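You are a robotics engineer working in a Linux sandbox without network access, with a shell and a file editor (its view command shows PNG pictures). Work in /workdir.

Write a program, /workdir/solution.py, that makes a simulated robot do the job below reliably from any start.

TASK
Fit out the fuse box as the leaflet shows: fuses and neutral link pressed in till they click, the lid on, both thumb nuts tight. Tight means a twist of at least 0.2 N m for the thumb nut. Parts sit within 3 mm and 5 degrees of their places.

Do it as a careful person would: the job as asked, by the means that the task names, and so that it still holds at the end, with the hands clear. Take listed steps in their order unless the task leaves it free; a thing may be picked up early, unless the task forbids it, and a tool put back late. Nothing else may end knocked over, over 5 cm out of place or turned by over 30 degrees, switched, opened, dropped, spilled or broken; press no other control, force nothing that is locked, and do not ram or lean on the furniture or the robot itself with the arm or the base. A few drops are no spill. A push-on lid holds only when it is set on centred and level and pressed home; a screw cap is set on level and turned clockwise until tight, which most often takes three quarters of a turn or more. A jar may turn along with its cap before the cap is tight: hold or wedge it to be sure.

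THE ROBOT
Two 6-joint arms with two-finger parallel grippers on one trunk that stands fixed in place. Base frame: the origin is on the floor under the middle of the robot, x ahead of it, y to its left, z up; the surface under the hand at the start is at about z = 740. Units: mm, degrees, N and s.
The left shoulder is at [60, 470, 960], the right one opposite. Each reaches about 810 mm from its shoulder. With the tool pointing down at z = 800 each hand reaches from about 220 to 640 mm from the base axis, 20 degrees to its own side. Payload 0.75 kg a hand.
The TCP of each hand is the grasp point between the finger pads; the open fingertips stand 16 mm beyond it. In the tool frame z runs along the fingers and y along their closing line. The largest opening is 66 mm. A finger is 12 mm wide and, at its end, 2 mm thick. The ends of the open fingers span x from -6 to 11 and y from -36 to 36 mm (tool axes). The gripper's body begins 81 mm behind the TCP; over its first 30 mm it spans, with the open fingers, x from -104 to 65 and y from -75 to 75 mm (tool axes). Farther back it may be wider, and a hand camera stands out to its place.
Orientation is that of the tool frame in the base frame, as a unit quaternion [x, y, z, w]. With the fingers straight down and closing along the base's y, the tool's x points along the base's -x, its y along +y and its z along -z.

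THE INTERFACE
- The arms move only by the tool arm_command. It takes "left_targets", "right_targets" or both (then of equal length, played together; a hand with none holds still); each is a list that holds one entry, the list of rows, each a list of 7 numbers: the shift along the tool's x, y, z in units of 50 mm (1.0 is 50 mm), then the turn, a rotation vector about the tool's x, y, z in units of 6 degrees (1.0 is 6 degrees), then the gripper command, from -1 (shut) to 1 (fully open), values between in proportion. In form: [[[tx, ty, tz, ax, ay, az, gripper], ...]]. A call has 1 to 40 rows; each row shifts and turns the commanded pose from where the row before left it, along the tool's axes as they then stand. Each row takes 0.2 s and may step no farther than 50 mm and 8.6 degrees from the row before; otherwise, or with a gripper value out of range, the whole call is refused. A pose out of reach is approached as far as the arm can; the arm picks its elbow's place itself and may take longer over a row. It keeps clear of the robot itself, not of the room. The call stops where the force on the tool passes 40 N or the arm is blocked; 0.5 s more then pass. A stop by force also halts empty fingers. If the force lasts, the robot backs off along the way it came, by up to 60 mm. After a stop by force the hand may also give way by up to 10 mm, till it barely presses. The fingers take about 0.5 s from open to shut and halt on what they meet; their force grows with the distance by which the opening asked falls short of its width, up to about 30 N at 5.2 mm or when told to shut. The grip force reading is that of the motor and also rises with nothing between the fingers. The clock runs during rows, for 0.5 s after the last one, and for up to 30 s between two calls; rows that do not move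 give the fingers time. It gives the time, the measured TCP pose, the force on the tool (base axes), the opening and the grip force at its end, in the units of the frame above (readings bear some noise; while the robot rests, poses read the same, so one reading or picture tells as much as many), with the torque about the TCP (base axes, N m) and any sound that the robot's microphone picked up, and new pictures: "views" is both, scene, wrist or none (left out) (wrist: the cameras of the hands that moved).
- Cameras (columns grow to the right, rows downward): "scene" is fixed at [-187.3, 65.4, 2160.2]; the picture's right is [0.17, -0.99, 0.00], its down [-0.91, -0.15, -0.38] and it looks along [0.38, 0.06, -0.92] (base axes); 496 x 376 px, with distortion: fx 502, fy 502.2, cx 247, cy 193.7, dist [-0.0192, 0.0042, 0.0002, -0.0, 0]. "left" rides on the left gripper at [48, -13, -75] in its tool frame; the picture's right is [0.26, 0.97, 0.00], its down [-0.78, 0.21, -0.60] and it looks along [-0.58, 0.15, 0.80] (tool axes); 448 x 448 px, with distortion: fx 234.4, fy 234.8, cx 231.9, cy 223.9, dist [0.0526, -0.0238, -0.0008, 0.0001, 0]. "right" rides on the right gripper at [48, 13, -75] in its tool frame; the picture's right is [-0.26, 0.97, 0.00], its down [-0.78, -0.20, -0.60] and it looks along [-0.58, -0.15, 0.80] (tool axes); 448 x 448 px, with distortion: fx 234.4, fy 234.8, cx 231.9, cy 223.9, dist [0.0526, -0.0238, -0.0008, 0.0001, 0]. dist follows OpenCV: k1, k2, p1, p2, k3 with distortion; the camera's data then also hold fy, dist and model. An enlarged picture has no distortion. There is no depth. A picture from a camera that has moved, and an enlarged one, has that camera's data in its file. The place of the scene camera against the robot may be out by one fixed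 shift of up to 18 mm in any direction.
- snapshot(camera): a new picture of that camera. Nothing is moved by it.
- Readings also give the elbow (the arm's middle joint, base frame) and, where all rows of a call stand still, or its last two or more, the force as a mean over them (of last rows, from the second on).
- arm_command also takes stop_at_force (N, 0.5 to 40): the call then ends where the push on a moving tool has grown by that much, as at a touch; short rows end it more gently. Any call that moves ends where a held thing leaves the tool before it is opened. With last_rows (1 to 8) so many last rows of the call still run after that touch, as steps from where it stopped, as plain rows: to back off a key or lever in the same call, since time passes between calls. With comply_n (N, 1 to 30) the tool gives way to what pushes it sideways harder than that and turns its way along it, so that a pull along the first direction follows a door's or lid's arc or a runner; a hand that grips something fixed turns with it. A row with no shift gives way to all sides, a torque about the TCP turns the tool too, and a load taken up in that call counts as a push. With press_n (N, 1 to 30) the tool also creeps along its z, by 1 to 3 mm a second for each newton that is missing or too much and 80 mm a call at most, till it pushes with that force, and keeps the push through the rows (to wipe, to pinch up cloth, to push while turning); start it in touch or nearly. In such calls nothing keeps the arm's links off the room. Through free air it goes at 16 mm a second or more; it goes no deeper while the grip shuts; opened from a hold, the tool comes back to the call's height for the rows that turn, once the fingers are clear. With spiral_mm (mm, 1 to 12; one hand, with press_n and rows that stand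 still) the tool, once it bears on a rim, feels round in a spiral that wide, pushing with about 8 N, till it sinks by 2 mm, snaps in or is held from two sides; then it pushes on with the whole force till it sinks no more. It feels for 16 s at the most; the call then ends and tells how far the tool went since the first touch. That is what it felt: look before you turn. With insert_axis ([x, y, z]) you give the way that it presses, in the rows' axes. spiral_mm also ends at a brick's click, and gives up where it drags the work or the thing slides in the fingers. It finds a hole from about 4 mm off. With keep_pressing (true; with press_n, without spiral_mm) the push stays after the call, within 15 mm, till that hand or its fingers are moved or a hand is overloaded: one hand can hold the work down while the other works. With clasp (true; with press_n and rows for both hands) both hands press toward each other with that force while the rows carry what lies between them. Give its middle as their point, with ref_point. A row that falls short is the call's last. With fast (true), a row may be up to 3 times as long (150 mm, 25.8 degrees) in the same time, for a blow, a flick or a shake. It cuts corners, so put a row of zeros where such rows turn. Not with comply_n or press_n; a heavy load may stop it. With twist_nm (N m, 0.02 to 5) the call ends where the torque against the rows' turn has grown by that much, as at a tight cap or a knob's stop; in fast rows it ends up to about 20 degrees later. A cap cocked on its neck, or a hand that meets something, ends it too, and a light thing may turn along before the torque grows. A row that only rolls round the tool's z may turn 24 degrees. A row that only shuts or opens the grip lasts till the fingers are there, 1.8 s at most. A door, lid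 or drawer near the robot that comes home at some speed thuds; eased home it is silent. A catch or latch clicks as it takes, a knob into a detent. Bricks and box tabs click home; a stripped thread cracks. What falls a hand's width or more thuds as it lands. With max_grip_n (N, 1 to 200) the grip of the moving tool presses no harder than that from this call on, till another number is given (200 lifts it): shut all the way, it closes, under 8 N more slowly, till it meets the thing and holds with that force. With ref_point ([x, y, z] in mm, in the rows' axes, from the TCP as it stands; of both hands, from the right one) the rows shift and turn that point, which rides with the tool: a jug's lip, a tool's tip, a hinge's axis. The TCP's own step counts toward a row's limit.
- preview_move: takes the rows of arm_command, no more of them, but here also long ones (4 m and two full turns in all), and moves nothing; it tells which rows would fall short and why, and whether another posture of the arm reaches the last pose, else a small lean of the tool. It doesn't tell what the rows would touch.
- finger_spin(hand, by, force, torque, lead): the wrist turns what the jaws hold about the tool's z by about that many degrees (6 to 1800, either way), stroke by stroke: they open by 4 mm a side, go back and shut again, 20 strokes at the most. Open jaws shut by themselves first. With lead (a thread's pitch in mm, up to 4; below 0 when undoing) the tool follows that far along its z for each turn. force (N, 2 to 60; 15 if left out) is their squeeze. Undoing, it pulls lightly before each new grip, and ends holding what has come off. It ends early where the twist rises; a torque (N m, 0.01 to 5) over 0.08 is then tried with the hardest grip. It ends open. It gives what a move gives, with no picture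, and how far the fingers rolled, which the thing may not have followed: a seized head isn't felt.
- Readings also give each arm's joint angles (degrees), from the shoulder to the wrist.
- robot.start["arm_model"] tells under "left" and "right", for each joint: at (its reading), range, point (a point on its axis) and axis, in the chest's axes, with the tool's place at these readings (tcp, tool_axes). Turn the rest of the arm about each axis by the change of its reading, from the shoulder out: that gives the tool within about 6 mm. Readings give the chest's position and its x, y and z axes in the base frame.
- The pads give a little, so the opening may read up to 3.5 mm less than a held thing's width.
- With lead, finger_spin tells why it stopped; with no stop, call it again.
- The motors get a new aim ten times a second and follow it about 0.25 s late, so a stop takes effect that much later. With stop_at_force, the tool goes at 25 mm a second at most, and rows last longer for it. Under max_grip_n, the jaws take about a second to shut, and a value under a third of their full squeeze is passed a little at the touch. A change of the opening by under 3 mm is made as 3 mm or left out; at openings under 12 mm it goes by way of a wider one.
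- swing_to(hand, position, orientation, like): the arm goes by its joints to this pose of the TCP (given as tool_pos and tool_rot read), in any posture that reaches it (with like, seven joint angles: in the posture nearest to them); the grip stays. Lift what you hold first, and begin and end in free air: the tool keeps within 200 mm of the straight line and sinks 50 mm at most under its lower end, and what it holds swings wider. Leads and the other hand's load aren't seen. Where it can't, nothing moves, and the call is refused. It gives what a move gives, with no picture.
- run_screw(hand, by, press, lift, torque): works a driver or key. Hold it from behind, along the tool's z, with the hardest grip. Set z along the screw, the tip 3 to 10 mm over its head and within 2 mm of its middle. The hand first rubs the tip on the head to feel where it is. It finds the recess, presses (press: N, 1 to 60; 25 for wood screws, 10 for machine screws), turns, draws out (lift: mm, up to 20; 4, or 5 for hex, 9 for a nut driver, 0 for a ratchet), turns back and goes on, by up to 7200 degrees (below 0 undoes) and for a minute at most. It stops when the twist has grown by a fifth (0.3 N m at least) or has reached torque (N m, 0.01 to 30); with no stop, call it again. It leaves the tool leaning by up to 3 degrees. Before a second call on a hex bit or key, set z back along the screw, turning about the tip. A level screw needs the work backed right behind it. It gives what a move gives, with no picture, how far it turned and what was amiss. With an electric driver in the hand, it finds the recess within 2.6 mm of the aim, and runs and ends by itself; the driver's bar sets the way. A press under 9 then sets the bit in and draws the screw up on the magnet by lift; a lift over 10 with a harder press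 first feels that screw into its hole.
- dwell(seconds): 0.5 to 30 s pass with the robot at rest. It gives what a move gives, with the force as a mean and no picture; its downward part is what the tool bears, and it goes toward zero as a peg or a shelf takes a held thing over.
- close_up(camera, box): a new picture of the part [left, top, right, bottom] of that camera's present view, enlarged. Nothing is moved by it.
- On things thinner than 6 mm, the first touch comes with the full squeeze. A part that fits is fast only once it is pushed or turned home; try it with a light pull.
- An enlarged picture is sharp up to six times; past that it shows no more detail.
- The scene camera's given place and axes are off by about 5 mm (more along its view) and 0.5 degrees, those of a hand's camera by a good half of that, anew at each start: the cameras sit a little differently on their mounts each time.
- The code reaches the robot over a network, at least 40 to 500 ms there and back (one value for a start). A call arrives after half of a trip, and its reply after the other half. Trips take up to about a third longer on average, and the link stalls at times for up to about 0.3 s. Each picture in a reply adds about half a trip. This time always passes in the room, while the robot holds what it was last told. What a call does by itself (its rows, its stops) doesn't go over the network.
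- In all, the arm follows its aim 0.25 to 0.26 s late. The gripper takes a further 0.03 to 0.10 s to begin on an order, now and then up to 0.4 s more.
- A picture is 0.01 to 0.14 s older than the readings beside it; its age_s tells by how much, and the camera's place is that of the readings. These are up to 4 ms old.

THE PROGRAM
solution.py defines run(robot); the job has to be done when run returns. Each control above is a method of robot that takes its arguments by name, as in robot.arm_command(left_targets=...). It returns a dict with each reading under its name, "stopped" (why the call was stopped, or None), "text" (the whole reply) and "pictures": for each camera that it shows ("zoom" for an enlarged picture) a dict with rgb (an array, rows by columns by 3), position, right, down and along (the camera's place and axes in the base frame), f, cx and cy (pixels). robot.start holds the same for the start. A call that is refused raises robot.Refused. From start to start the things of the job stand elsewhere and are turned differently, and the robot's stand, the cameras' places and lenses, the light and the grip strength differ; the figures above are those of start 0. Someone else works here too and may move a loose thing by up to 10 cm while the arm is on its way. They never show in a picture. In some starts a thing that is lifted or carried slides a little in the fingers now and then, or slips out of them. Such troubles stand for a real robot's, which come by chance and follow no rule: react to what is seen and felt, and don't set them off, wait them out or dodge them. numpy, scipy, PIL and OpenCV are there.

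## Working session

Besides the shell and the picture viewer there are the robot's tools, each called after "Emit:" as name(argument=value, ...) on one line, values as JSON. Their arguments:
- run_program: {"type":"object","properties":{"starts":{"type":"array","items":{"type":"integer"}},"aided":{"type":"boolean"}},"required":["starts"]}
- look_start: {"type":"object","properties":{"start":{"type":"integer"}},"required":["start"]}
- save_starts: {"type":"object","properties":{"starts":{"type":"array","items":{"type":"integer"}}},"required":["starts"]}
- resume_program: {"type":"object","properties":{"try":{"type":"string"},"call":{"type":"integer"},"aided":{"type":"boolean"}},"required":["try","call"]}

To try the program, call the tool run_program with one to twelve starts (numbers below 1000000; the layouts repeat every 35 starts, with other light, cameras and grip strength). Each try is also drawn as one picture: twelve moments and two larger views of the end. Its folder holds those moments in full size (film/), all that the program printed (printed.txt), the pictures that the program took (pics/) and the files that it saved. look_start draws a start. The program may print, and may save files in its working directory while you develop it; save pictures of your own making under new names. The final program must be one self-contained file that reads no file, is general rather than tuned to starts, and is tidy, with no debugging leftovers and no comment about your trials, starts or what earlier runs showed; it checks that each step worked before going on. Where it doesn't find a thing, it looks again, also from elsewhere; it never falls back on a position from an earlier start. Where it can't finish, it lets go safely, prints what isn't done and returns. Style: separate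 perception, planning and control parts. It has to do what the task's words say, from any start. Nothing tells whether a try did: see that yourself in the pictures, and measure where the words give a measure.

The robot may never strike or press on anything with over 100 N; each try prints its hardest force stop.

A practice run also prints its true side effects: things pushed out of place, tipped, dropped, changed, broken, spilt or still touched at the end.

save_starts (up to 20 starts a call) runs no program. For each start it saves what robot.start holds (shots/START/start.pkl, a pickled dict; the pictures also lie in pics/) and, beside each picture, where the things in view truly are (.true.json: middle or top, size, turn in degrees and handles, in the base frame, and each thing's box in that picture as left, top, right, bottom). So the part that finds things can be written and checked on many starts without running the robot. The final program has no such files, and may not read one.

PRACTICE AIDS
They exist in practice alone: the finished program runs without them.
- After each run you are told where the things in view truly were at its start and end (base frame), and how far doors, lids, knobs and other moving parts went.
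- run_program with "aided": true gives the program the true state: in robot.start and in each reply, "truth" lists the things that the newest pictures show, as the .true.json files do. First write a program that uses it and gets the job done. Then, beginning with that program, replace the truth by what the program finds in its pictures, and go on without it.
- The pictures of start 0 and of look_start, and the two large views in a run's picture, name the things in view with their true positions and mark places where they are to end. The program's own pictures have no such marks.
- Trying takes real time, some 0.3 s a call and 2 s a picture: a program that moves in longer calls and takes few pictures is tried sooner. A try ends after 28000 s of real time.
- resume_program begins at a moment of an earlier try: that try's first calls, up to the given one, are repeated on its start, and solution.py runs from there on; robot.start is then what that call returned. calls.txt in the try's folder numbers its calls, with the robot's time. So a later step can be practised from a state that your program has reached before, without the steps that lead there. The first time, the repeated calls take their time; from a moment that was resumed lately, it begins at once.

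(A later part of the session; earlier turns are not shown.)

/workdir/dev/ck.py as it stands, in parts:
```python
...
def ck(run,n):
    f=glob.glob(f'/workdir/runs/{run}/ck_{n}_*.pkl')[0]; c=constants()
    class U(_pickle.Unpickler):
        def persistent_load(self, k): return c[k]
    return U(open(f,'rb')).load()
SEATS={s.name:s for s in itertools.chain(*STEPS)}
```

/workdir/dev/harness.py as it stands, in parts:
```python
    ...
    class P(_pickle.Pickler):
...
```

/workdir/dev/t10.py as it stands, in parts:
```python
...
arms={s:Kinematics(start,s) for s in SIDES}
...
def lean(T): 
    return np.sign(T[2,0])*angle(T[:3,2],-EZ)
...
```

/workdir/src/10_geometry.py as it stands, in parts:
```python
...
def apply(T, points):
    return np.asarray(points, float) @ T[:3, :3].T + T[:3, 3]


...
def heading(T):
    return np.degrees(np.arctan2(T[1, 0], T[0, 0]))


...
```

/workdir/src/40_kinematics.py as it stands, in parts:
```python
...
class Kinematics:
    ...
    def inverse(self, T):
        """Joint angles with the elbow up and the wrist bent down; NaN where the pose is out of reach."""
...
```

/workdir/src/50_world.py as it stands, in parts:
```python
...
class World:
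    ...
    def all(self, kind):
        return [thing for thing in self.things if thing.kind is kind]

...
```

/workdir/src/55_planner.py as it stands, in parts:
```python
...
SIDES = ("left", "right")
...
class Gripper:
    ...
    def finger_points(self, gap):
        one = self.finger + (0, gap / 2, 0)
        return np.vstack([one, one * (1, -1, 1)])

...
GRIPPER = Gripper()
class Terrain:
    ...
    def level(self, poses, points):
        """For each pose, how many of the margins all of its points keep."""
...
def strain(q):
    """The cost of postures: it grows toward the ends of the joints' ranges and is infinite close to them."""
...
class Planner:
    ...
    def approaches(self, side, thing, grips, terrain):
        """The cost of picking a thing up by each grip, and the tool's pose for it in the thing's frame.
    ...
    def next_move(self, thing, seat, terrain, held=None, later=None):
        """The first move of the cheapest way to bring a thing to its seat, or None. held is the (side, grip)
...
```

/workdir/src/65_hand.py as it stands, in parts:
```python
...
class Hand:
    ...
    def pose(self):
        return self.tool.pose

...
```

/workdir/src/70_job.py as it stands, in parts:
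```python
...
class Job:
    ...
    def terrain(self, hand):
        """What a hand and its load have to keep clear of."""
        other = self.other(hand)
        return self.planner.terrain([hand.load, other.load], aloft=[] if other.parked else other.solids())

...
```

```bash
cd /workdir && cat src/50_world.py src/35_plan_view.py
```

```text
# =====================================================================================
# Perception, third layer: one Kalman filter over the poses of tools, cameras and things.
# =====================================================================================

class Belief:
    """The joint covariance of the nudges by which all frames may be wrong."""

    def __init__(self):
        self.covariance = np.zeros((0, 0))
        self.frames = []

    def admit(self, frame, covariance):
        first = len(self.covariance)
        self.covariance = block_diag(self.covariance, covariance)
        self.frames.append(frame)
        return slice(first, len(self.covariance))

    def rewrite(self, rows, slopes, noise):
        """Replaces some of the errors by a linear function of all of them, plus fresh noise."""
        cross = slopes @ self.covariance
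        self.covariance[rows], self.covariance[:, rows] = cross, cross.T
        self.covariance[rows, rows] = cross @ slopes.T + noise

    def learn(self, slopes, information, pull):
        """Takes in a measurement, in information form, of the nudge that slopes describes."""
        cross = self.covariance @ slopes.T
        gain = cross @ np.linalg.inv(np.eye(6) + information @ slopes @ cross)
        narrowed = self.covariance - gain @ information @ cross.T
        self.covariance = (narrowed + narrowed.T) / 2
        for frame in self.frames:
            frame.correct(gain[frame.rows] @ pull)


class Frame:
    """A pose on a parent frame; without a parent it is given in the base frame."""

    def __init__(self, belief, local, covariance, parent=None):
        self.belief, self.local, self.parent = belief, local, parent
        self.rows = belief.admit(self, covariance)

    @property
    def pose(self):
        return self.local if self.parent is None else self.parent.pose @ self.local

    def slopes(self):
        """The nudge of the pose, in base axes, for each error in the belief."""
        J = np.zeros((6, len(self.belief.covariance)))
        if self.parent is None:
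            J[:, self.rows] = np.eye(6)
            return J
        R = self.parent.pose[:3, :3]
        J[:, self.rows] = reframe(R)
        return J + lever(R @ self.local[:3, 3]) @ self.parent.slopes()

    def seen_from(self, other):
        """The pose in another frame, and its slopes."""
        if other is None:
            return self.pose, self.slopes()
        A, B = other.pose, self.pose
        return inv(A) @ B, reframe(A[:3, :3].T) @ (self.slopes() - lever(B[:3, 3] - A[:3, 3]) @ other.slopes())

    def correct(self, change):
        self.local = nudge(self.local, change)

    def ride(self, parent):
        """Changes the parent and keeps the pose."""
        self.local, slopes = self.seen_from(parent)
        self.parent = parent
        self.belief.rewrite(self.rows, slopes, 0)

    def put(self, parent, local, covariance):
        """Forgets what was known and starts afresh."""
        self.parent, self.local = parent, local
        self.belief.rewrite(self.rows, np.zeros((6, len(self.belief.covariance))), covariance)

    def doubt(self, covariance):
        self.belief.covariance[self.rows, self.rows] += covariance


class Tool(Frame):
    """Where a hand truly is: the motors' readings with an offset for each joint, and a small remainder
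    that changes from place to place."""

    REMAINDER = spread(1.0, 0.25)

    def __init__(self, belief, kinematics, posture):
        self.kinematics, self.posture, self.known_at = kinematics, posture, kinematics.forward(posture)
        self.offsets, self.remainder = np.zeros(6), np.zeros(6)
        super().__init__(belief, None, block_diag(spread(0.6, 0.9, 1.2, 1.5, 2.5, 1.5), self.REMAINDER))

    @property
    def pose(self):
        return nudge(self.kinematics.forward(self.posture + self.offsets), self.remainder)

    def slopes(self):
        J = np.zeros((6, len(self.belief.covariance)))
        J[:, self.rows] = np.c_[self.kinematics.jacobian(self.posture + self.offsets), np.eye(6)]
        return J

    def correct(self, change):
        self.offsets, self.remainder = self.offsets + change[:6], self.remainder + change[6:]

    def doubt(self, covariance):
        super().doubt(block_diag(np.zeros((6, 6)), covariance))

    def read(self, posture):
        """Takes a new reading; the farther the hand has gone, the less is known of the remainder."""
        self.posture, T = posture, self.kinematics.forward(posture)
        distance = np.linalg.norm(between(self.known_at, T) * (1, 1, 1, 3, 3, 3))
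        if distance > 10:
            kept = np.exp(-(distance / 130) ** 2)
            rows = slice(self.rows.start + 6, self.rows.stop)
            self.belief.rewrite(rows, kept * np.eye(len(self.belief.covariance))[rows], (1 - kept ** 2) * self.REMAINDER)
            self.remainder, self.known_at = kept * self.remainder, T

    def reading_for(self, T):
        """The posture that the motors have to read for the hand to be truly at T."""
        return self.kinematics.inverse(nudge(T, -self.remainder)) - self.offsets


class Thing(Frame):
    def __init__(self, belief, kind):
        super().__init__(belief, np.eye(4), np.zeros((6, 6)))
        self.kind, self.shape = kind, kind.shape
        self.known, self.fallen, self.seat, self.failed_grips = False, False, None, []

    def rest(self):
        """Takes in that the thing lies on the table."""
        information = np.diag(np.square([0, 0, 1 / 0.3, 1 / 0.15, 1 / 0.15, 0]))
        self.belief.learn(self.slopes(), information, information @ between(self.pose, self.kind.settled(self.pose)))
        self.local = self.kind.settled(self.local)


SEARCH_ORDER = ([LEAFLET], [RACK], [BOX], [GREEN_COVER], [YELLOW_COVER], [LID], [LINK], [NUT] * 2, [FUSE] * 3,
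                [WIDE_GROMMET, NARROW_GROMMET, NARROW_GROMMET])
SEEN, SURE, FEW_POINTS, SURPRISE = 0.4, 0.6, 25, 20.0


class World:
    def __init__(self):
        self.belief = Belief()
        self.groups = [[Thing(self.belief, kind) for kind in kinds] for kinds in SEARCH_ORDER]
        self.things = sum(self.groups, []) + [Thing(self.belief, PARTITION) for _ in RACK_SLOTS]
        self.box, self.rack = self.all(BOX)[0], self.all(RACK)[0]
        self.overhead = Frame(self.belief, np.eye(4), np.zeros((6, 6)))
        self.table = None

    def all(self, kind):
        return [thing for thing in self.things if thing.kind is kind]

    def bodies(self, but=()):
        return [(thing.shape, thing.pose) for thing in self.things if thing.known and thing not in but]

    def match(self, view, camera, frame, shape, others, leeway=np.zeros((6, 6))):
        """Looks for a frame's shape in a picture. leeway is a covariance by which it may have moved."""
        guess, slopes = frame.seen_from(camera)
        own = slopes[:, frame.rows][:, :6]
        covariance = 2.5 * slopes @ self.belief.covariance @ slopes.T + own @ leeway @ own.T + spread(0.7, 0.5)
        into = inv(camera.pose)
        return search(view, shape, guess, covariance, [(other, into @ T) for other, T in others])

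    def accept(self, view, camera, frame, shape, fit, allow=None):
        """Lets the filter learn from a fit, which can be no truer than the shape that was fitted. If the fit
        is a surprise, allow is called first, to widen the doubt that can explain it."""
        middle = apply(fit.pose, shape.centre)
        distance, ray = np.linalg.norm(middle), unit(middle)
        flaw = 0.25 / shape.radius
        floor = spread(0.15 + 0.4 * distance / view.f, flaw / RAD)
        floor[:3, :3] += np.outer(ray, ray) * (flaw * distance) ** 2
        arm = lever(fit.pose[:3, 3] - middle)
        soften = np.linalg.inv(np.eye(6) + fit.information @ arm @ floor @ arm.T)
        guess, slopes = frame.seen_from(camera)
        information = soften @ fit.information
        pull = information @ between(guess, fit.pose) + soften @ fit.pull
        expected = information + information @ slopes @ self.belief.covariance @ slopes.T @ information
        if allow and pull @ np.linalg.solve(expected + 1e-6 * np.eye(6), pull) > SURPRISE:
            allow()
        self.belief.learn(slopes, information, pull)

    def locate(self, view, camera, thing, hands=(), leeway=None):
        """The best fit of a thing in a picture. With a leeway it is also sought where it may have shifted to."""
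        others = self.bodies(but=[thing]) + list(hands)
        fit = self.match(view, camera, thing, thing.shape, others)
        if leeway is not None and fit.count >= FEW_POINTS and fit.support < SURE:
            moved = self.match(view, camera, thing, thing.shape, others, leeway)
            if moved.count >= FEW_POINTS and moved.merit > fit.merit + 0.06:
                return moved
        return fit

    def update(self, view, camera, thing, fit, leeway=None):
        """Learns from a fit of a thing. A surprise is put down to the leeway, or for the box to the arm."""
        def allow():
            if thing is not self.box:
                thing.doubt(spread(2, 2) if leeway is None else leeway)
            elif camera.parent:
                camera.parent.doubt(spread(2, 0.5))

        self.accept(view, camera, thing, thing.shape, fit, allow)

    def observe(self, view, camera, thing, hands=(), leeway=None):
        """Updates a thing from a picture. True if it was seen, False if it is missing, None if it is out of
        sight. Without a leeway the thing is only a landmark, and is passed over unless it is clearly seen."""
        fit = self.locate(view, camera, thing, hands, leeway)
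        if fit.count < FEW_POINTS:
            return None
        least = 0.75 * SEEN if thing is self.box else 1.3 * SEEN if leeway is None else SEEN
        if fit.support >= least:
            self.update(view, camera, thing, fit, leeway)
        return fit.support >= least

    def recognise(self, view, camera, thing, hands, fit):
        """Tells whether a loose thing lies otherwise than a fit says: the other way up, or, if the fit is
        doubtful or the thing has fallen, anyhow and anywhere in the picture."""
        others, into, kind = self.bodies(but=[thing]), inv(camera.pose), thing.kind
        rivals = [(kind.settled(camera.pose @ fit.pose @ flip), 0.02) for flip in kind.flips]
        if fit.support < SURE or thing.fallen:
            rivals += [(T, 0.08) for T in Finder(top_view([view])).find([kind], others, thing.fallen) if T is not None]
        best, most = None, 0.0
        for T, lead in rivals:
            rival = refine(view, thing.shape, into @ T, into @ T, spread(2, 2),
                           [(shape, into @ place) for shape, place in others + list(hands)])
            if rival.count >= FEW_POINTS and rival.support > max(SEEN, fit.support + lead, most):
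                best, most = rival.pose, rival.support
        if best is not None:
            self.spot(thing, camera, best)
        return best is not None

    def discover(self, top, camera, hands, least=FAIR_MATCH):
        """Looks for the things that aren't known in a top view that was made from a camera's pictures."""
        finder = Finder(top)
        for group in self.groups:
            missing = [thing for thing in group if not thing.known]
            if missing:
                poses = finder.find([thing.kind for thing in missing], self.bodies() + hands,
                                    any(thing.fallen for thing in missing), least)
                for thing, T in zip(missing, poses):
                    if T is not None:
                        self.spot(thing, camera, inv(camera.pose) @ T)
        return finder

    def spot(self, thing, camera, local):
        """Takes in a thing that was found on the table, at a pose in the camera's frame."""
        ray = unit(local[:3, 3])
        covariance = spread(1.5, 3.0)
        covariance[:3, :3] += np.outer(ray, ray) * 200.0 ** 2
        thing.put(camera, local, covariance)
        thing.ride(None)
        thing.rest()
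        thing.known = True
        if thing is self.rack:
            for partition, y in zip(self.all(PARTITION), RACK_SLOTS):
                if not partition.known and partition.parent is None:
                    partition.put(thing, shift(0, y, 6), spread(1.5, 0.7, 0.3, 3, 0.3, 0.7))
                    partition.known = True


# =====================================================================================
# Perception, second layer: finding things on the table by their colours and outlines.
# =====================================================================================

AREA_LOW, AREA_HIGH = np.array([170.0, -520.0]), np.array([820.0, 800.0])
FAIR_MATCH, GOOD_MATCH = 0.3, 0.5


def top_view(views):
    """Joins pictures from one viewpoint, the best last, into one that looks straight down. Its pixels
    are millimetres on the table: columns run along -y and rows along -x."""
    eye = views[0].pose[:3, 3]
    rows, columns = (AREA_HIGH - AREA_LOW).astype(int)
    top = View(dict(rgb=np.zeros((rows, columns, 3), np.uint8), f=eye[2] - TABLE_Z, position=eye, right=-EY, down=-EX,
                    along=-EZ, cx=AREA_HIGH[1] - eye[1] + 0.5, cy=AREA_HIGH[0] - eye[0] + 0.5))
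    rays = top.rays(np.dstack(np.meshgrid(np.arange(columns), np.arange(rows)))) @ top.pose[:3, :3].T
    picture = np.zeros((rows, columns, 3), np.float32)
    top.covered = np.zeros((rows, columns), bool)
    for view in views:
        local = rays @ view.pose[:3, :3]
        pixels = view.project(1000 * local)
        inside = view.shows(pixels, 1) & (local[..., 2] > 0)
        inside &= cv2.remap(view.hidden.astype(np.uint8), pixels.astype(np.float32), None, cv2.INTER_NEAREST) == 0
        warped = cv2.remap(view.rgb, pixels.astype(np.float32), None, cv2.INTER_CUBIC).astype(np.float32)
        shared = inside & top.covered
        if shared.sum() > 1000:
            warped *= picture[shared].mean(axis=0) / warped[shared].mean(axis=0)
        picture[inside] = warped[inside]
        top.covered |= inside
    top.rgb = np.clip(picture, 0, 255).astype(np.uint8)
    return top


def colour_names(rgb):
    """The name of the colour of each pixel of a picture in which the table has its usual colour."""
    rgb = np.asarray(rgb, np.float32)
    hue, saturation, value = np.moveaxis(cv2.cvtColor(rgb.reshape(-1, 1, 3), cv2.COLOR_RGB2HSV).reshape(rgb.shape), -1, 0)
    cold = (hue > 175) & (hue < 260)
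    strong = saturation > 0.27
    return np.select([value < np.interp(saturation, (0.15, 0.3, 0.5, 0.55), (82, 58, 50, 0)), cold & (saturation > 0.58), cold & (saturation > 0.19),
                      strong & ((hue < 11) | (hue > 330)), strong & (hue < 39), strong & (hue < 75), strong & (hue <= 175)],
                     ["black", "blue", "table", "red", "brown", "yellow", "green"], "pale")


def silhouette(view, bodies, margin=0):
    """Mask of the pixels that (shape, pose) pairs cover."""
    mask = np.zeros(view.size[::-1], np.uint8)
    for shape, T in bodies:
        for solid in shape.solids:
            corners = apply(T, solid.points)
            if corners[:, 2].max() > 1:
                pixels = np.clip(view.project(corners), -2e4, 2e4).round().astype(np.int32)
                cv2.fillConvexPoly(mask, cv2.convexHull(pixels), 1)
    return cv2.dilate(mask, disc(margin)) > 0


def disc(radius):
    return cv2.getStructuringElement(cv2.MORPH_ELLIPSE, (2 * int(radius) + 1,) * 2)


class Finder:
    """Looks for things in a top view. Poses are given in the base frame, as that view has it."""

    def __init__(self, top):
        self.top, self.into = top, inv(top.pose)
        seen = top.rgb[top.covered].astype(float)
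        blueness = seen[:, 2] / (seen[:, 0] + DARK_FLOOR)
        table = np.median(seen[(blueness >= np.median(blueness)) & (seen.sum(axis=1) > 120)], axis=0)
        self.names = np.where(top.covered, colour_names(top.blurred(1.0) * (TABLE_COLOUR / table)), "")
        bare = cv2.morphologyEx((self.names == "table").astype(np.uint8), cv2.MORPH_OPEN, disc(8))
        self.table = np.zeros_like(bare)
        if bare.any():
            cv2.fillConvexPoly(self.table, cv2.convexHull(cv2.findNonZero(bare)), 1)

    def patches(self, kind, known, count):
        """Middles of the strongest patches of a kind's colour that the known bodies don't account for."""
        mask = (self.names == kind.colour) & (self.table > 0) & ~silhouette(self.top, known, 2)
        small = cv2.resize(mask.astype(np.float32), None, fx=0.25, fy=0.25, interpolation=cv2.INTER_AREA)
        sigma = kind.mark_radius / 4
        strength = cv2.GaussianBlur(small, (0, 0), sigma) - cv2.GaussianBlur(small, (0, 0), 2.5 * sigma)
        peaks = np.argwhere((strength == cv2.dilate(strength, disc(sigma + 1))) & (strength > 0.1 * strength.max())
                            & (strength > 0.003))
        return 4.0 * peaks[np.argsort(-strength[tuple(peaks.T)])[:count], ::-1] + 1.5

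    def fill(self, kind, T, known):
        """How far the pixels that the thing should cover have the colours that it should show."""
        rows, columns = np.nonzero(silhouette(self.top, [(kind.shape, T)])[::2, ::2] & self.top.covered[::2, ::2])
        colours, owner = cast(self.top, [(kind.shape, T), *known], 2.0 * np.c_[columns, rows])[2:4]
        if np.sum(owner == 0) < 20:
            return 0.0
        due, seen = colour_names(colours[owner == 0]), self.names[2 * rows, 2 * columns][owner == 0]
        return (np.mean(seen == due) + np.sum((seen == due) & (due == kind.colour)) / max(1, np.sum(due == kind.colour))) / 2

    def identify(self, kind, pixel, known, fallen):
        """The score, from 0 to 1, and the pose of the best match for a thing whose mark is near a pixel."""
        ray = self.top.pose[:3, :3] @ self.top.rays(pixel)
        eye = self.top.pose[:3, 3]
        grain = 2.0 if kind.slack < 20 else 4.0
        steps = np.arange(-kind.slack, kind.slack + 1, grain)
        moves = np.array(list(itertools.product(steps, steps)))
        trials = []
        for index, (rest, headings) in enumerate(kind.lies(fallen)):
            for yaw in headings:
                T = shift(z=TABLE_Z) @ turn(z=yaw) @ rest
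                mark = apply(T, kind.mark)
                T = self.into @ pose(eye + ray * (mark[2] - eye[2]) / ray[2] - mark) @ T
                outline = Outline(self.top, kind.shape, T, limit=140)
                if len(outline) >= 8:
                    votes = outline.vote(T, moves[:, None], grain)
                    trials.append((votes.max(), index, shift(*moves[votes.argmax()]) @ T))
        best, tried = (0.0, None), []
        for _, index, T in sorted(trials, key=lambda trial: -trial[0]):
            if len(tried) >= 4 and tried.count(index) >= 2 * fallen:
                continue
            tried.append(index)
            fit = search(self.top, kind.shape, T, spread(grain, grain, 1, 0.3, 0.3, 4), known, keep=1)
            best = max(best, (fit.support * self.fill(kind, fit.pose, known), fit.pose), key=lambda pair: pair[0])
        return best

    def find(self, kinds, bodies, fallen=False, least=FAIR_MATCH):
        """Looks for one thing for each entry of kinds, all of one colour, among known (shape, pose) bodies.
        Gives a pose or None for each."""
        known = [(shape, self.into @ T) for shape, T in bodies]
        matches, taken = [], np.zeros(self.names.shape, bool)
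        for pixel in self.patches(kinds[0], known, len(kinds) + 4):
            if taken[int(pixel[1]), int(pixel[0])]:
                continue
            match = {kind: self.identify(kind, pixel, known, fallen) for kind in dict.fromkeys(kinds)}
            best = max(match, key=lambda kind: match[kind][0])
            if match[best][0] > FAIR_MATCH:
                matches.append(match)
                taken |= silhouette(self.top, [(best.shape, match[best][1])], 3)
            if sum(max(score for score, _ in m.values()) > GOOD_MATCH for m in matches) >= len(kinds):
                break
        poses = [None] * len(kinds)
        scores = np.reshape([[match[kind][0] for kind in kinds] for match in matches], (-1, len(kinds)))
        for row, column in zip(*linear_sum_assignment(scores, maximize=True)):
            if scores[row, column] > least:
                poses[column] = self.top.pose @ matches[row][kinds[column]][1]
        return poses
```

```bash
cd /workdir && cat dev/ck.py dev/t22.py dev/t23.py; cat dev/harness.py; ls runs/023_start10/ck* runs/023_start18/ck* runs/023_start0/ck*
```

```text
from core import *
import core, pickle as _pickle
_src=open('/workdir/dev/harness.py').read()
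_G=vars(core)
def constants():
    c = {'class:' + k: v for k, v in _G.items() if isinstance(v, type)}
    for k, v in _G.items():
        if isinstance(v, Kind):
            c['kind:' + k] = v; c['shape:' + k] = v.shape
            for i, g in enumerate(v.grips): c[f'grip:{k}:{i}'] = g
    for s in itertools.chain(*STEPS): c['seat:' + s.name] = s
    c['robot']=None
    return c
def ck(run,n):
    f=glob.glob(f'/workdir/runs/{run}/ck_{n}_*.pkl')[0]; c=constants()
    class U(_pickle.Unpickler):
        def persistent_load(self, k): return c[k]
    return U(open(f,'rb')).load()
SEATS={s.name:s for s in itertools.chain(*STEPS)}
from t10 import *
s=int(sys.argv[1]); W=world_from(s); P=Planner(W,arms); SE={x.name:x for x in sum(STEPS,[])}; seat=SE[sys.argv[2]]
print('box',W.box.pose[:3,3],between(np.eye(4),W.box.pose)[3:], 'leaflet',W.things[0].pose[:3,3])
t=[t for t in W.all(seat.kind) if t.seat is None][0]; ter=P.terrain([t]); grips=t.kind.grips
goals=[W.box.pose@seat.pose@tw for tw in t.kind.twins]
parts=[so.skin(10) for so in GRIPPER.BODY]
for side in SIDES:
  for i,g in enumerate(grips):
    if not g.fits: continue
    row=[]
    for off in [np.eye(4)]+[seat.way_in(e,0)[4] for e in seat.LEAD_COSTS]:
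        T=goals[0]@off@g.pose; q=P.arms[side].inverse(T)
        row.append(f"{strain(q):4.1f} r{np.isfinite(P.arms[side].inverse(shift(z=40)@T)[2]):d} b{''.join(str(ter.level(T,p)[0]) for p in parts)} f{ter.level(T,GRIPPER.finger_points(g.to_leave))[0]} q{q[1]:.0f},{q[2]:.0f}")
    if 'nan' not in row[0]: print(side[0],i,f'{lean(goals[0]@g.pose):4.0f}',g.cost,' | '.join(row))
from ck import *
from t10 import lean
job=ck('022_start18',489); W=job.world; P=job.planner; seat=SEATS['green cover']
for t in W.things: print(t.kind.name,t.known,apply(t.pose,t.shape.centre),'%.0f'%heading(t.pose),t.seat and t.seat.name)
print(W.table.round())

# ---------------------------------------------------------------- development harness
import time as _time, glob as _glob, traceback as _tb, json as _json, os as _os
np.set_printoptions(precision=1, suppress=True, linewidth=170)
_G = globals()
def _constants():
    c = {'class:' + k: v for k, v in _G.items() if isinstance(v, type) and v.__module__ == Job.__module__}
    for k, v in _G.items():
        if isinstance(v, Kind):
            c['kind:' + k] = v; c['shape:' + k] = v.shape
            for i, g in enumerate(v.grips): c[f'grip:{k}:{i}'] = g
    for s in itertools.chain(*STEPS): c['seat:' + s.name] = s
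    return c
def _save(job, path):
    ids = {id(v): k for k, v in _constants().items()}; ids[id(job.robot)] = 'robot'
    class P(_pickle.Pickler):
        def persistent_id(self, o): return ids.get(id(o))
    for h in job.hands.values(): h.drive.reply = {k: v for k, v in h.drive.reply.items() if k != 'pictures'}
    with open(path, 'wb') as f: P(f).dump(job)
def _load(path, robot):
    c = _constants(); c['robot'] = robot
    class U(_pickle.Unpickler):
        def persistent_load(self, k): return c[k]
    with open(path, 'rb') as f: return U(f).load()
_S = dict(robot=None, log=None, t0=0, job=None)
def _say(*a):
    print(f"{_S['robot'].n:4d} {_time.time() - _S['t0']:5.0f}s", *a, file=_S['log'], flush=True)
def _wrap(cls, name, before=None, after=None):
    if not hasattr(cls, name): return
    fn = getattr(cls, name)
    def w(*a, **k):
        if before: before(*a, **k)
        r = fn(*a, **k)
        if after: after(r, *a, **k)
        return r
    setattr(cls, name, w)
def _name(world, frame):
    return f'{frame.kind.name}#{world.things.index(frame)}' if isinstance(frame, Thing) else 'fingers'
def _after_match(fit, world, view, camera, frame, shape, others, leeway=None, *a, **k):
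    if fit.count < 8: return
    guess = frame.seen_from(camera)[0]; d = between(guess, fit.pose); R = camera.pose[:3, :3]
    _S['robot'].note('match', name=_name(world, frame), guess=guess, fit=fit.pose, support=fit.support, count=fit.count, camera=camera.pose,
                     things=[(t.kind.name, t.pose) for t in world.things if t.known], tools={s: (h.pose, h.drive.gap) for s, h in _S['job'].hands.items()})
    _say(f"      see{'+' if leeway is not None else ' '} {_name(world, frame):18s} sup {fit.support:.2f} n {fit.count:3d} d", np.r_[R @ d[:3], R @ d[3:]])
def _ck(job, *a, **k):
    r = _S['robot']
    r.dwell(seconds=0.5)
    _save(job, f"ck_{r.n}_{r.clock:.1f}.pkl")
def _lean(T): return int(round(np.sign(T[2, 0]) * angle(T[:3, 2], -EZ)))
def _after_follow(r, hand, path, push=None):
    push = None if push is None else push[-1]
    d = hand.drive; e = between(d.kinematics.forward(path[-1]), d.tool); rep = d.reply
    snd = [l for l in rep['text'].split('\n') if any(w in l.lower() for w in ('sound', 'click', 'thud', 'crack', 'hear'))]
    _say(f"    {hand.side[0]} rows {len(path):2d} at", hand.pose[:3, 3], 'miss', e, 'F', np.array(rep[hand.side + '_force']), f'gap {d.gap:.1f}', '' if push is None else f'push {push}', snd or '')
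_wrap(World, 'match', after=_after_match)
_wrap(Hand, 'follow', after=_after_follow)
_wrap(Hand, 'roll', after=lambda r, h, deg, *a, **k: _say(f'    roll {deg:.0f}', r, 'at', h.pose[:3, 3], f'q6 {h.drive.posture[5]:.1f} T {h.drive.twist:.2f} gap {h.drive.gap}', h.drive.reply[h.side + '_force'], h.drive.reply['stopped'], h.drive.reply.get('heard'), [(t['centre'], t['yaw']) for t in h.drive.reply.get('truth', []) if 'nut' in t['name'] and t['centre'][2] > 800]))
_wrap(Hand, 'shut', after=lambda r, h, *a: _say('   shut', r, h.drive.reply[h.side + '_gripper_force']))
for _n in ('choose', 'survey', 'fit', 'hand_over', 'screw_on'): _wrap(Job, _n, before=_ck if _n in ('choose',) else None)
for _n in ('survey', 'calibrate', 'put_down', 'hand_over', 'withdraw', 'park', 'recover', 'catch_thread', 'screw_down', 'enter', 'press', 'hover', 'inspect', 'release', 'tighten', 'let_go', 'ready_nuts', 'sweep', 'peer', 'unload'):
    _wrap(Job, _n, before=(lambda n: lambda job, *a, **k: _say('  ' + n, *[x.side for x in a if isinstance(x, Hand)]))(_n))
_wrap(Job, 'take', before=lambda job, hand, thing, grip: _say('TAKE', hand.side, _name(job.world, thing), apply(thing.pose, thing.shape.centre), 'width', grip.width, 'lean', _lean(thing.pose @ grip.pose), 'q', hand.tool.reading_for(thing.pose @ grip.pose)))
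_wrap(Job, 'fit', before=lambda job, hand, seat, target: _say('FIT', hand.side, seat.name, 'lean', _lean(target @ hand.grip.pose), 'q', hand.tool.reading_for(target @ hand.grip.pose), 'offsets', hand.tool.offsets))
def _maybe_drop(job, hand, T):
    D = _S.get('drops')
    if hand.load and D and D[0][0] in hand.load.kind.name:
        _, axis, deg = D.pop(0); ter = job.terrain(hand); thing = hand.load
        if axis == 'seat':
            P = shift(*deg) @ T
            P = job.clear_above(hand, P, ter, range(0, 70, 5))
        else:
            ax = thing.pose[:3, 'xyz'.index(axis)]
            for d, up, s in itertools.product((deg, 0.75 * deg, 0.5 * deg, 0), (50, 80, 110), SIGNS):
                P = nudge(hand.pose, np.r_[0, 0, up, s * d * ax])
                if hand.reaches(P) and strain(hand.tool.reading_for(P)) < 30 and ter.level(P, hand.bulk())[0] >= 4: break
            _say('TEST DROP', thing.kind.name, axis, s * d, up)
        job.travel(hand, P, ter)
        hand.drive.set_jaws(66); hand.drive.set_jaws(0)
        raise Trouble('test drop')
_wrap(Job, 'go_above', before=_maybe_drop)
_wrap(World, 'spot', after=lambda r, w, t, *a: _say('  SPOT', _name(w, t), apply(t.pose, t.shape.centre), 'up', t.pose[2, :3], 'yaw %.0f' % heading(t.pose)) if t.fallen or _S['robot'].n > 16 else None)
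_wrap(Trouble, '__init__', before=lambda e, *a: _say('TROUBLE', *a))
def run(robot):
    robot = _Rec(robot); _S.update(robot=robot, log=open('dev.txt', 'w'), t0=_time.time())
    try:
        if robot.start['clock'] > 1:
            f = sorted(_glob.glob(f"/workdir/runs/*/ck_*_{robot.start['clock']:.1f}.pkl"))
            cfg = _json.load(open('/workdir/dev/cfg.json')) if _os.path.exists('/workdir/dev/cfg.json') else {}
            f = f[-1] if f else cfg['ck']
            job = _load(f, robot); robot.n = int(f.split('ck_')[1].split('_')[0]); _say('resumed', f)
        else:
            job = Job(robot)
        _S['job'] = job
        cfg = _json.load(open('/workdir/dev/cfg.json')) if _os.path.exists('/workdir/dev/cfg.json') else {}
        _st = _os.getcwd().split('start')[-1]
        only = cfg.get('only', {}).get(_st)
        _S['drops'] = cfg.get('drop', {}).get(_st)
        if only: job.done = [s for s in itertools.chain(*STEPS) if not any(o in s.name for o in only)]
        if cfg.get('script'): exec(open(cfg['script']).read(), dict(_G, job=job, robot=robot))
        else: job.work()
    except Exception:
        _say(_tb.format_exc()); print(_tb.format_exc()[-600:])
    print('calls', robot.n, 'real %.0f s' % (_time.time() - _S['t0']), 'cpu %.0f s' % _time.process_time())
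runs/023_start0/ck_105_306.8.pkl
runs/023_start0/ck_128_365.7.pkl
runs/023_start0/ck_138_383.1.pkl
runs/023_start0/ck_146_392.7.pkl
runs/023_start0/ck_154_402.5.pkl
runs/023_start0/ck_162_412.2.pkl
runs/023_start0/ck_170_421.9.pkl
runs/023_start0/ck_28_103.0.pkl
runs/023_start0/ck_50_150.1.pkl
runs/023_start0/ck_74_216.3.pkl
runs/023_start0/ck_89_258.8.pkl
runs/023_start10/ck_117_213.7.pkl
runs/023_start10/ck_125_236.7.pkl
runs/023_start10/ck_128_249.5.pkl
runs/023_start10/ck_157_288.5.pkl
runs/023_start10/ck_171_295.6.pkl
runs/023_start10/ck_185_302.9.pkl
runs/023_start10/ck_199_309.9.pkl
runs/023_start10/ck_64_134.5.pkl
runs/023_start10/ck_89_178.7.pkl
runs/023_start18/ck_32_97.1.pkl
runs/023_start18/ck_42_105.7.pkl
runs/023_start18/ck_50_109.6.pkl
runs/023_start18/ck_58_113.3.pkl
runs/023_start18/ck_66_117.2.pkl
runs/023_start18/ck_74_121.0.pkl
```

```bash
cd /workdir && cat src/60_drive.py src/65_hand.py src/40_kinematics.py
```

```text
# =====================================================================================
# Control, first layer: one arm's motors. Postures here are the ones that the motors read.
# =====================================================================================

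ROW_SHIFT, ROW_TURN, CALL_ROWS = 50.0, 6.0, 40
FULL_GAP, FULL_SQUEEZE = 66.0, 200.0


def read_tool(reply, side):
    return pose(reply[side + "_tool_pos"], Rotation.from_quat(reply[side + "_tool_rot"]).as_matrix())


class Trouble(Exception):
    """A step didn't go as planned."""


class Drive:
    """Leads the joints through postures. A joint trails its command by an amount that depends on the way
    it turns; that lag is predicted, learnt from each free move and added to the command. The joints are
    springs, so a push is made by commanding them beyond where they are held."""

    DEGREES_PER_NM = np.array([0.67, 0.216, 0.25, 0.9, 0.6, 2.0])

    def __init__(self, robot, side, readers):
        self.robot, self.side, self.readers = robot, side, readers
        self.kinematics = Kinematics(robot.start, side)
        self.command, self.jaws, self.push, self.burden = None, 1.0, np.zeros(3), 0.0
        self.learnt = np.zeros((2, 6))
        self.clicks = 0
        self.read(robot.start)

    def take(self, reply):
        """Passes a reply on to all who read it, for an arm at rest creeps too."""
        for reader in self.readers:
            reader.read(reply)
        return reply

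    def read(self, reply):
        self.reply = reply
        self.tool = read_tool(reply, self.side)
        self.posture = self.kinematics.inverse(self.tool)
        if not np.isfinite(self.posture).all():
            self.posture = np.array(reply[self.side + "_joint angles"])[REAL_JOINTS]
        self.gap = reply[self.side + "_finger_gap"]
        self.twist = -self.tool[:3, 2] @ reply[self.side + "_torque"]
        self.clicks += any(sound in str(reply.get("heard")) for sound in ("snap", "click"))

    def lag(self, q, way, push=np.zeros(3)):
        """Command less posture for joints that turn backward (-1), turn forward (1) or rest (0)."""
        weight = self.kinematics.weight(q)
        middle = np.array([0, -0.2, 0, 0, 0, 0]) - weight * (0, 0.11, 0.125, 0.6, 0, 0)
        half = np.array([0.17, 0.16, 0, 0.18, 0.22, 0.2]) + np.abs(weight) * (0, 0.09, 0.13, 0, 0, 0)
        give = self.DEGREES_PER_NM * ((push + self.burden * EZ) @ self.kinematics.jacobian(q)[:3]) / RAD / 1000
        return middle + give + self.learnt.mean(axis=0) + way * (half + (self.learnt[1] - self.learnt[0]) / 2)

    def anchor(self):
        """Makes the commanded pose known again, by asking for the pose that the hand has."""
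        T = self.kinematics.forward(self.posture + self.lag(self.posture, 0))
        try:
            self.take(self.robot.swing_to(hand=self.side, position=T[:3, 3].tolist(),
                                          orientation=Rotation.from_matrix(T[:3, :3]).as_quat().tolist(),
                                          like=list(self.reply[self.side + "_joint angles"])))
        except self.robot.Refused:
            T = self.tool
        self.command, self.push = T, np.zeros(3)

    def send(self, commands, **options):
        """Plays commanded poses, a row each, or more where they are far apart."""
        rows, last = [], self.command
        for T in commands:
            start, step = last, between(last, T)
            count = int(max(np.linalg.norm(step[:3]) / 48, np.linalg.norm(step[3:]) / 8.3)) + 1
            for k in range(count):
                before, last = last, nudge(start, step * (k + 1) / count)
                row = inv(before) @ last
                rows.append([*(row[:3, 3] / ROW_SHIFT).tolist(), *(rotvec(row[:3, :3]) / ROW_TURN).tolist(), self.jaws])
        self.command = None
        for first in range(0, len(rows), CALL_ROWS):
            reply = self.take(self.robot.arm_command(**{self.side + "_targets": [rows[first:first + CALL_ROWS]]}, **options))
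            if reply["stopped"]:
                self.push = np.zeros(3)
                raise Trouble(reply["stopped"])
        self.command = last

    def follow(self, path, pushes=None):
        """Goes through the postures of a path and comes to rest at the last: in free air, or with a push
        for each of them. A push that is left from before dies away."""
        if self.command is None:
            self.anchor()
        path, free = np.asarray(path), pushes is None and not self.push.any()
        if pushes is None:
            pushes = np.linspace(self.push, np.zeros(3), len(path) + 1)[1:]
        steps = np.diff(np.vstack([self.posture, path]), axis=0)
        moved = np.abs(steps).sum(axis=0) > 0.02
        ways = np.sign(steps) * moved
        aims = [q + self.lag(q, way, force) for q, way, force in zip(path, ways, pushes)]
        aims += [aims[-1], path[-1] + self.lag(path[-1], 0, pushes[-1])]
        self.push = pushes[-1]
        self.send(self.kinematics.forward(np.clip(aims, *(self.kinematics.range + (1, -1)).T)))
        missed = path[-1] - self.posture
        if free and np.linalg.norm(between(self.tool, self.kinematics.forward(path[-1])) * (1, 1, 1, 4, 4, 4)) > 24:
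            self.command = None
            raise Trouble(f"the {self.side} arm was held up")
        if free and np.abs(missed).max() < 1.5:
            for edge, way in enumerate(SIGNS):
                self.learnt[edge] += np.clip(missed, -0.4, 0.4) * np.where(ways[-1] == way, 0.55, 0.25) * moved

    def roll(self, degrees, pace, **options):
        """Turns the last joint alone, by at most pace degrees a row. Tells whether it went all the way."""
        if self.command is None:
            self.anchor()
        count, last = int(abs(degrees) / pace) + 1, self.command @ turn(z=degrees)
        rows, self.command = [[0, 0, 0, 0, 0, degrees / count / ROW_TURN, self.jaws]] * count, None
        if not self.take(self.robot.arm_command(**{self.side + "_targets": [rows]}, **options))["stopped"]:
            self.command = last
        return self.command is not None

    def set_jaws(self, gap, squeeze=FULL_SQUEEZE):
        """Opens or shuts the fingers with the arm at rest."""
        if self.command is None:
            self.anchor()
        self.jaws = float(np.clip(2 * gap / FULL_GAP - 1, -1, 1))
        self.send([self.command] * 2, max_grip_n=squeeze)


# =====================================================================================
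# Control, second layer: a hand that goes to true poses and looks at things.
# =====================================================================================

ROLL_LIMIT = 160.0


class Hand:
    def __init__(self, robot, side, world, hands):
        self.robot, self.side = robot, side
        self.drive = Drive(robot, side, hands)
        self.tool = Tool(world.belief, self.drive.kinematics, self.drive.posture)
        self.mount = inv(self.drive.tool) @ View(robot.start["pictures"][side]).pose
        self.camera = Frame(world.belief, self.mount, spread(2.5, 0.4), self.tool)
        self.load, self.grip, self.parked, self.watching = None, None, False, False
        hands.append(self)

    def read(self, reply):
        self.drive.read(reply)
        self.tool.read(self.drive.posture)

    @property
    def pose(self):
        return self.tool.pose

    def bulk(self):
        """Points of the gripper and its load, in the tool's frame."""
        points = GRIPPER.points(self.drive.gap)
        return points if self.load is None else np.vstack([points, apply(self.load.local, self.load.kind.hull)])

    def solids(self):
        """The gripper, the arm's links and the load as (solids, pose) pairs."""
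        arm = self.drive.kinematics
        elbow, wrist = arm.chain(self.drive.posture)[:2]
        links = [Solid([end + corner for end in ends for corner in itertools.product((-half, half), repeat=3)], FINGER, 0)
                 for ends, half in (((arm.shoulder, elbow), 50), ((elbow, wrist), 32))]
        load = [(self.load.shape.solids, self.load.pose)] if self.load else []
        return [(GRIPPER.solids(self.drive.gap), self.pose), (links, np.eye(4)), *load]

    def carry(self, thing, grip=None):
        self.load, self.grip = thing, grip or self.grip
        self.drive.burden = thing.kind.weight if thing else 0.0

    def reaches(self, poses):
        low, high = (self.drive.kinematics.range + (1.5, -1.5)).T
        postures = self.tool.reading_for(poses)
        return np.all((postures > low) & (postures < high), axis=-1) & (postures[..., 2] > 24)

    def follow(self, path, pushes=None):
        if not np.isfinite(path).all():
            raise Trouble("out of reach")
        self.parked = self.watching = False
        self.drive.follow(path, pushes)

    def trace(self, poses, pushes=None):
        """Goes through poses, a row each. With pushes, which may be zero, it expects to be held back."""
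        path = self.tool.reading_for(np.array(poses))
        if np.abs(np.diff(np.vstack([self.drive.posture, path]), axis=0)).max() > 25:
            raise Trouble("the wrist would flip")
        self.follow(path, pushes)

    def line(self, T, step=6.0, push=None, least=1):
        """Goes straight to a pose; a downward push grows on the way."""
        start = self.pose
        change = between(start, T)
        count = int(max(np.linalg.norm(change[:3]) / step, np.linalg.norm(change[3:]) / 4, least - 1)) + 1
        self.trace([nudge(start, change * (k + 1) / count) for k in range(count)],
                   None if push is None else np.linspace(self.drive.push, -push * EZ, count + 1)[1:])

    def settle(self, T, within, tries=3):
        """Goes to a pose in free air, again and again until it is there."""
        for _ in range(tries):
            miss = between(self.pose, T)
            if np.linalg.norm(miss * (1, 1, 0.4, 0.5, 0.5, 0.5)) < within:
                break
            self.line(T)

    def above(self, T):
        return self.pose[2, 3] - T[2, 3]

    def lower(self, T, stride=18.0):
        """Goes down onto a pose in stages. Tells whether the way was free."""
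        stages = max(1, int(round(self.above(T) / stride)))
        for left in np.linspace(self.above(T), 0, stages + 1)[1:]:
            self.line(shift(z=left) @ T, 5.0)
            if self.above(T) - left > 5:
                return False
        return True

    def ease(self):
        """Takes the push off and stays."""
        self.line(self.pose, push=0, least=3)

    def open(self, gap):
        if abs(self.drive.gap - gap) > 1.5 or self.drive.jaws < -0.99:
            self.drive.set_jaws(gap)

    def shut(self, squeeze=FULL_SQUEEZE):
        self.drive.set_jaws(0, squeeze)
        return self.drive.gap

    def holds(self):
        return self.drive.gap > max(self.grip.width - 6, 0.3)

    def roll(self, degrees, pace=23.0, **options):
        return self.drive.roll(degrees, pace, **options)

    def roll_room(self, T=None):
        """How far the hand can roll clockwise from a pose, or from where it is."""
        posture = self.drive.posture if T is None else self.tool.reading_for(T)
        return ROLL_LIMIT - self.drive.kinematics.sense * posture[5]

    def picture(self):
        view = View(self.robot.snapshot(camera=self.side)["pictures"][self.side])
        view.pose = self.camera.pose
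        view.hidden = silhouette(view, [(finger_shape(self.drive.gap), inv(self.camera.local))], 8)
        return view

    def fingers(self):
        return finger_shape(self.drive.gap), self.pose


# =====================================================================================
# Kinematics of one arm, as its motors read it. All functions take stacks of postures.
# =====================================================================================

REAL_JOINTS = [0, 1, 3, 4, 5, 6]


def about(axis, degrees):
    """Stack of rotations about the y (1) or z (2) axis."""
    c, s = np.cos(degrees * RAD), np.sin(degrees * RAD)
    R = np.zeros(np.shape(degrees) + (3, 3))
    i, j = (axis + 1) % 3, (axis + 2) % 3
    R[..., axis, axis], R[..., i, i], R[..., j, j], R[..., j, i], R[..., i, j] = 1, c, c, s, -s
    return R


class Kinematics:
    def __init__(self, start, side):
        model = start["arm_model"][side]
        points = np.array(model["point"])
        self.range = np.array(model["range"])[REAL_JOINTS]
        self.sense = np.sign(model["axis"][0][2])
        self.shoulder = points[1] + start["chest position"]
        upper = points[3] - points[1]
        self.upper = np.linalg.norm(upper)
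        self.crank = np.degrees(np.arctan2(60, 300))
        self.fore = np.linalg.norm(points[5] - points[3])
        self.hand = np.linalg.norm(np.array(model["tcp"]) - points[5])

    def chain(self, q):
        """The elbow, the wrist, the tool's pose and the six joint axes."""
        q = np.asarray(q, float)
        base = about(2, self.sense * q[..., 0])
        fore = base @ about(1, q[..., 1] + q[..., 2])
        rolled = fore @ about(2, self.sense * q[..., 3])
        R = rolled @ about(1, q[..., 4]) @ about(2, self.sense * q[..., 5])
        elbow = self.shoulder + self.upper * (base @ about(1, q[..., 1] + self.crank))[..., 2]
        wrist = elbow + self.fore * fore[..., 2]
        T = np.zeros(q.shape[:-1] + (4, 4))
        T[..., :3, :3], T[..., :3, 3], T[..., 3, 3] = R, wrist + self.hand * R[..., 2], 1
        axes = np.stack([self.sense * base[..., 2], base[..., 1], base[..., 1],
                         self.sense * fore[..., 2], rolled[..., 1], self.sense * R[..., 2]], axis=-2)
        return elbow, wrist, T, axes

    def forward(self, q):
        return self.chain(q)[2]

    def jacobian(self, q):
        """The tool's nudge for a degree of each joint."""
        elbow, wrist, T, axes = self.chain(q)
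        points = np.array([self.shoulder, self.shoulder, elbow, wrist, wrist, wrist])
        return np.vstack([np.cross(axes, T[:3, 3] - points).T * RAD, axes.T])

    def weight(self, q):
        """Roughly the torque of the arm's own weight on each joint, in N m."""
        elbow, wrist, T, axes = self.chain(q)
        masses = ((0.3 * self.shoulder + 0.7 * elbow, 0.8, 1), ((elbow + wrist) / 2, 0.75, 2),
                  (apply(T, (-10, 0, -110)), 0.9, 5))
        points = np.array([self.shoulder, self.shoulder, elbow, wrist, wrist, wrist])
        return sum(np.cross(axes, place - points)[:, 2] * -0.00981 * mass * (np.arange(6) <= last)
                   for place, mass, last in masses)

    def inverse(self, T):
        """Joint angles with the elbow up and the wrist bent down; NaN where the pose is out of reach."""
        R = T[..., :3, :3]
        x, y, z = np.moveaxis(T[..., :3, 3] - self.hand * R[..., 2] - self.shoulder, -1, 0)
        distance = np.sqrt(x * x + y * y + z * z)
        with np.errstate(invalid="ignore"):
            bend = np.arccos((distance ** 2 - self.upper ** 2 - self.fore ** 2) / (2 * self.upper * self.fore))
        lean = (np.arctan2(np.hypot(x, y), z)
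                - np.arctan2(self.fore * np.sin(bend), self.upper + self.fore * np.cos(bend))) / RAD
        swing, slope = np.arctan2(y, x) / RAD, lean + bend / RAD
        W = np.swapaxes(about(2, swing) @ about(1, slope), -1, -2) @ R
        return np.stack([self.sense * swing, lean - self.crank, bend / RAD + self.crank,
                         self.sense * np.arctan2(W[..., 1, 2], W[..., 0, 2]) / RAD,
                         np.arccos(np.clip(W[..., 2, 2], -1, 1)) / RAD,
                         self.sense * np.arctan2(W[..., 2, 1], -W[..., 2, 0]) / RAD], axis=-1)
```

```bash
cd /workdir && cat > dev/t26.py <<'EOF'
from ck import *
from t10 import lean
np.set_printoptions(precision=1, suppress=True, linewidth=170)
run,n,name=sys.argv[1],int(sys.argv[2]),sys.argv[3]
job=ck(run,n); W=job.world; P=job.planner; seat=SEATS[name]
print('box',W.box.pose[:3,3])
for t in W.all(seat.kind):
    if t.seat is not None: continue
    print(t.kind.name,t.known,t.fallen,apply(t.pose,t.shape.centre),'up',t.pose[2,:3],'yaw %.0f'%heading(t.pose))
    if not t.known: continue
    ter=P.terrain([t]); grips=t.kind.grips
    for side in SIDES:
        c,ap=P.approaches(side,t,grips,ter)
        print(side,'finite',np.isfinite(c).sum(),'min',c.min())
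        if not np.isfinite(c).any():
            for i,g in enumerate(grips):
                T=t.pose@g.pose; q=P.arms[side].inverse(T)
                if abs(T[2,1])<0.2 and abs(lean(T))<63 and np.isfinite(q).all():
                    print('   ',i,f'lean {lean(T):4.0f}',f'strain {strain(q):4.1f}',q,'body',ter.level(T,GRIPPER.body)[0],'fing',ter.level(T,GRIPPER.finger_points(g.to_take))[0])
    m=P.next_move(t,seat,ter)
    print('move',m and (m.cost,m.side,m.final))
EOF
cd dev; export OMP_NUM_THREADS=1; python3 t26.py 023_start10 128 'far thumb nut' | head -60; python3 t26.py 023_start10 199 'far thumb nut' | head -60; grep -v "see\|rows" ../runs/023_start10/dev.txt | sed -n 1,200p | cut -c1-170 | tail -70
```

```text
box [429.3 201.8 740.2]
thumb nut True True [673.7 -48.8 753.5] up [-0.  1.  0.] yaw 17
left finite 0 min inf
right finite 0 min inf
move None
thumb nut True True [428.1 -28.3 753.5] up [-0.  1.  0.] yaw 26
left finite 0 min inf
    84 lean   45 strain  inf [50.3 47.3 88.7 91.2  9.4 79.3] body 0 fing 3
    85 lean  -45 strain  inf [ 50.4  47.3  87.4  83.3   9.3 -92.6] body 1 fing 3
right finite 2 min 15.154615492567185
move (np.float64(50.7239356356763), 'right', False)
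box [429.  201.6 740.2]
thumb nut True True [673.2 -49.2 753.5] up [0. 1. 0.] yaw 17
left finite 0 min inf
right finite 0 min inf
move None
thumb nut True True [433.3  20.8 750.1] up [-0.  0. -1.] yaw 1
left finite 1 min 21.950437493087822
right finite 0 min inf
    84 lean  -45 strain  0.2 [ 42.3  52.8  76.7  64.9  35.7 -98.5] body 2 fing 0
    85 lean   45 strain  0.2 [41.9 52.9 77.6 66.2 35.5 79.6] body 0 fing 1
move None
  89   262s   park right
  96   276s    shut 25.6 32.4
  96   276s   withdraw left
  97   279s FIT left far thumb nut lean 0 q [22.1 33.  82.9 -0.5 65.6 80.5] offsets [-0.4 -0.3  0.1  0.4 -1.3  1.5]
  97   279s   catch_thread left
  97   279s   hover left
  97   279s TEST DROP thumb nut y -40.0 50
 100   286s TROUBLE test drop
 100   286s   recover
 101   287s   withdraw left
 102   288s   unload
 102   288s   survey
 102   288s   park left
 103   293s   park right
 116   304s   SPOT thumb nut#8 [428.5 -27.5 753.5] up [ 0.  1. -0.] yaw 23
 116   304s   sweep
 117   309s TAKE right thumb nut#8 [428.5 -27.5 753.5] width 27.0 lean 0 q [ 50.3  60.2  47.2  -0.6  75.  -63.5]
 117   309s   park left
 123   331s   SPOT thumb nut#8 [431.5 -34.5 753.5] up [-0.  1. -0.] yaw -156
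 123   331s   withdraw right
 125   338s TAKE right thumb nut#8 [431.5 -34.5 753.5] width 27.0 lean 0 q [ 49.1  58.9  50.1  -0.3  73.4 114.9]
 125   338s   park left
 127   349s   SPOT thumb nut#8 [428.1 -28.3 753.5] up [-0.  1.  0.] yaw 26
 128   353s TAKE right thumb nut#8 [428.1 -28.3 753.5] width 27.0 lean 0 q [ 49.5  59.2  49.4  -0.5  73.8 112.6]
 128   353s   park left
 136   369s    shut 26.1 32.7
 136   369s   withdraw right
 137   371s   put_down right
 137   371s TEST DROP thumb nut y -30 50
 140   378s TROUBLE test drop
 140   378s   recover
 141   379s   withdraw right
 142   381s   unload
 142   381s   survey
 142   381s   park left
 142   381s   park right
 156   397s   SPOT thumb nut#8 [433.4  20.9 750.1] up [-0.  0. -1.] yaw 0
 156   397s   sweep
 157   402s TROUBLE no way to bring a thumb nut to its seat
 157   402s   recover
 157   402s   unload
 157   402s   survey
 157   402s   park left
 157   402s   park right
 170   413s   sweep
 171   419s TROUBLE no way to bring a thumb nut to its seat
 171   419s   recover
 171   419s   unload
 171   419s   survey
 171   419s   park left
 171   419s   park right
 184   430s   sweep
 185   435s TROUBLE no way to bring a thumb nut to its seat
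 185   435s   recover
 185   435s   unload
 185   435s   survey
 185   435s   park left
 185   435s   park right
 198   447s   sweep
 199   453s TROUBLE no way to bring a thumb nut to its seat
 199   453s   recover
 199   453s   unload
 199   453s   survey
 199   453s   park left
 199   453s   park right
 212   464s   sweep
 212   464s   let_go
 212   464s   unload
 212   464s   park left
 212   464s   park right
```

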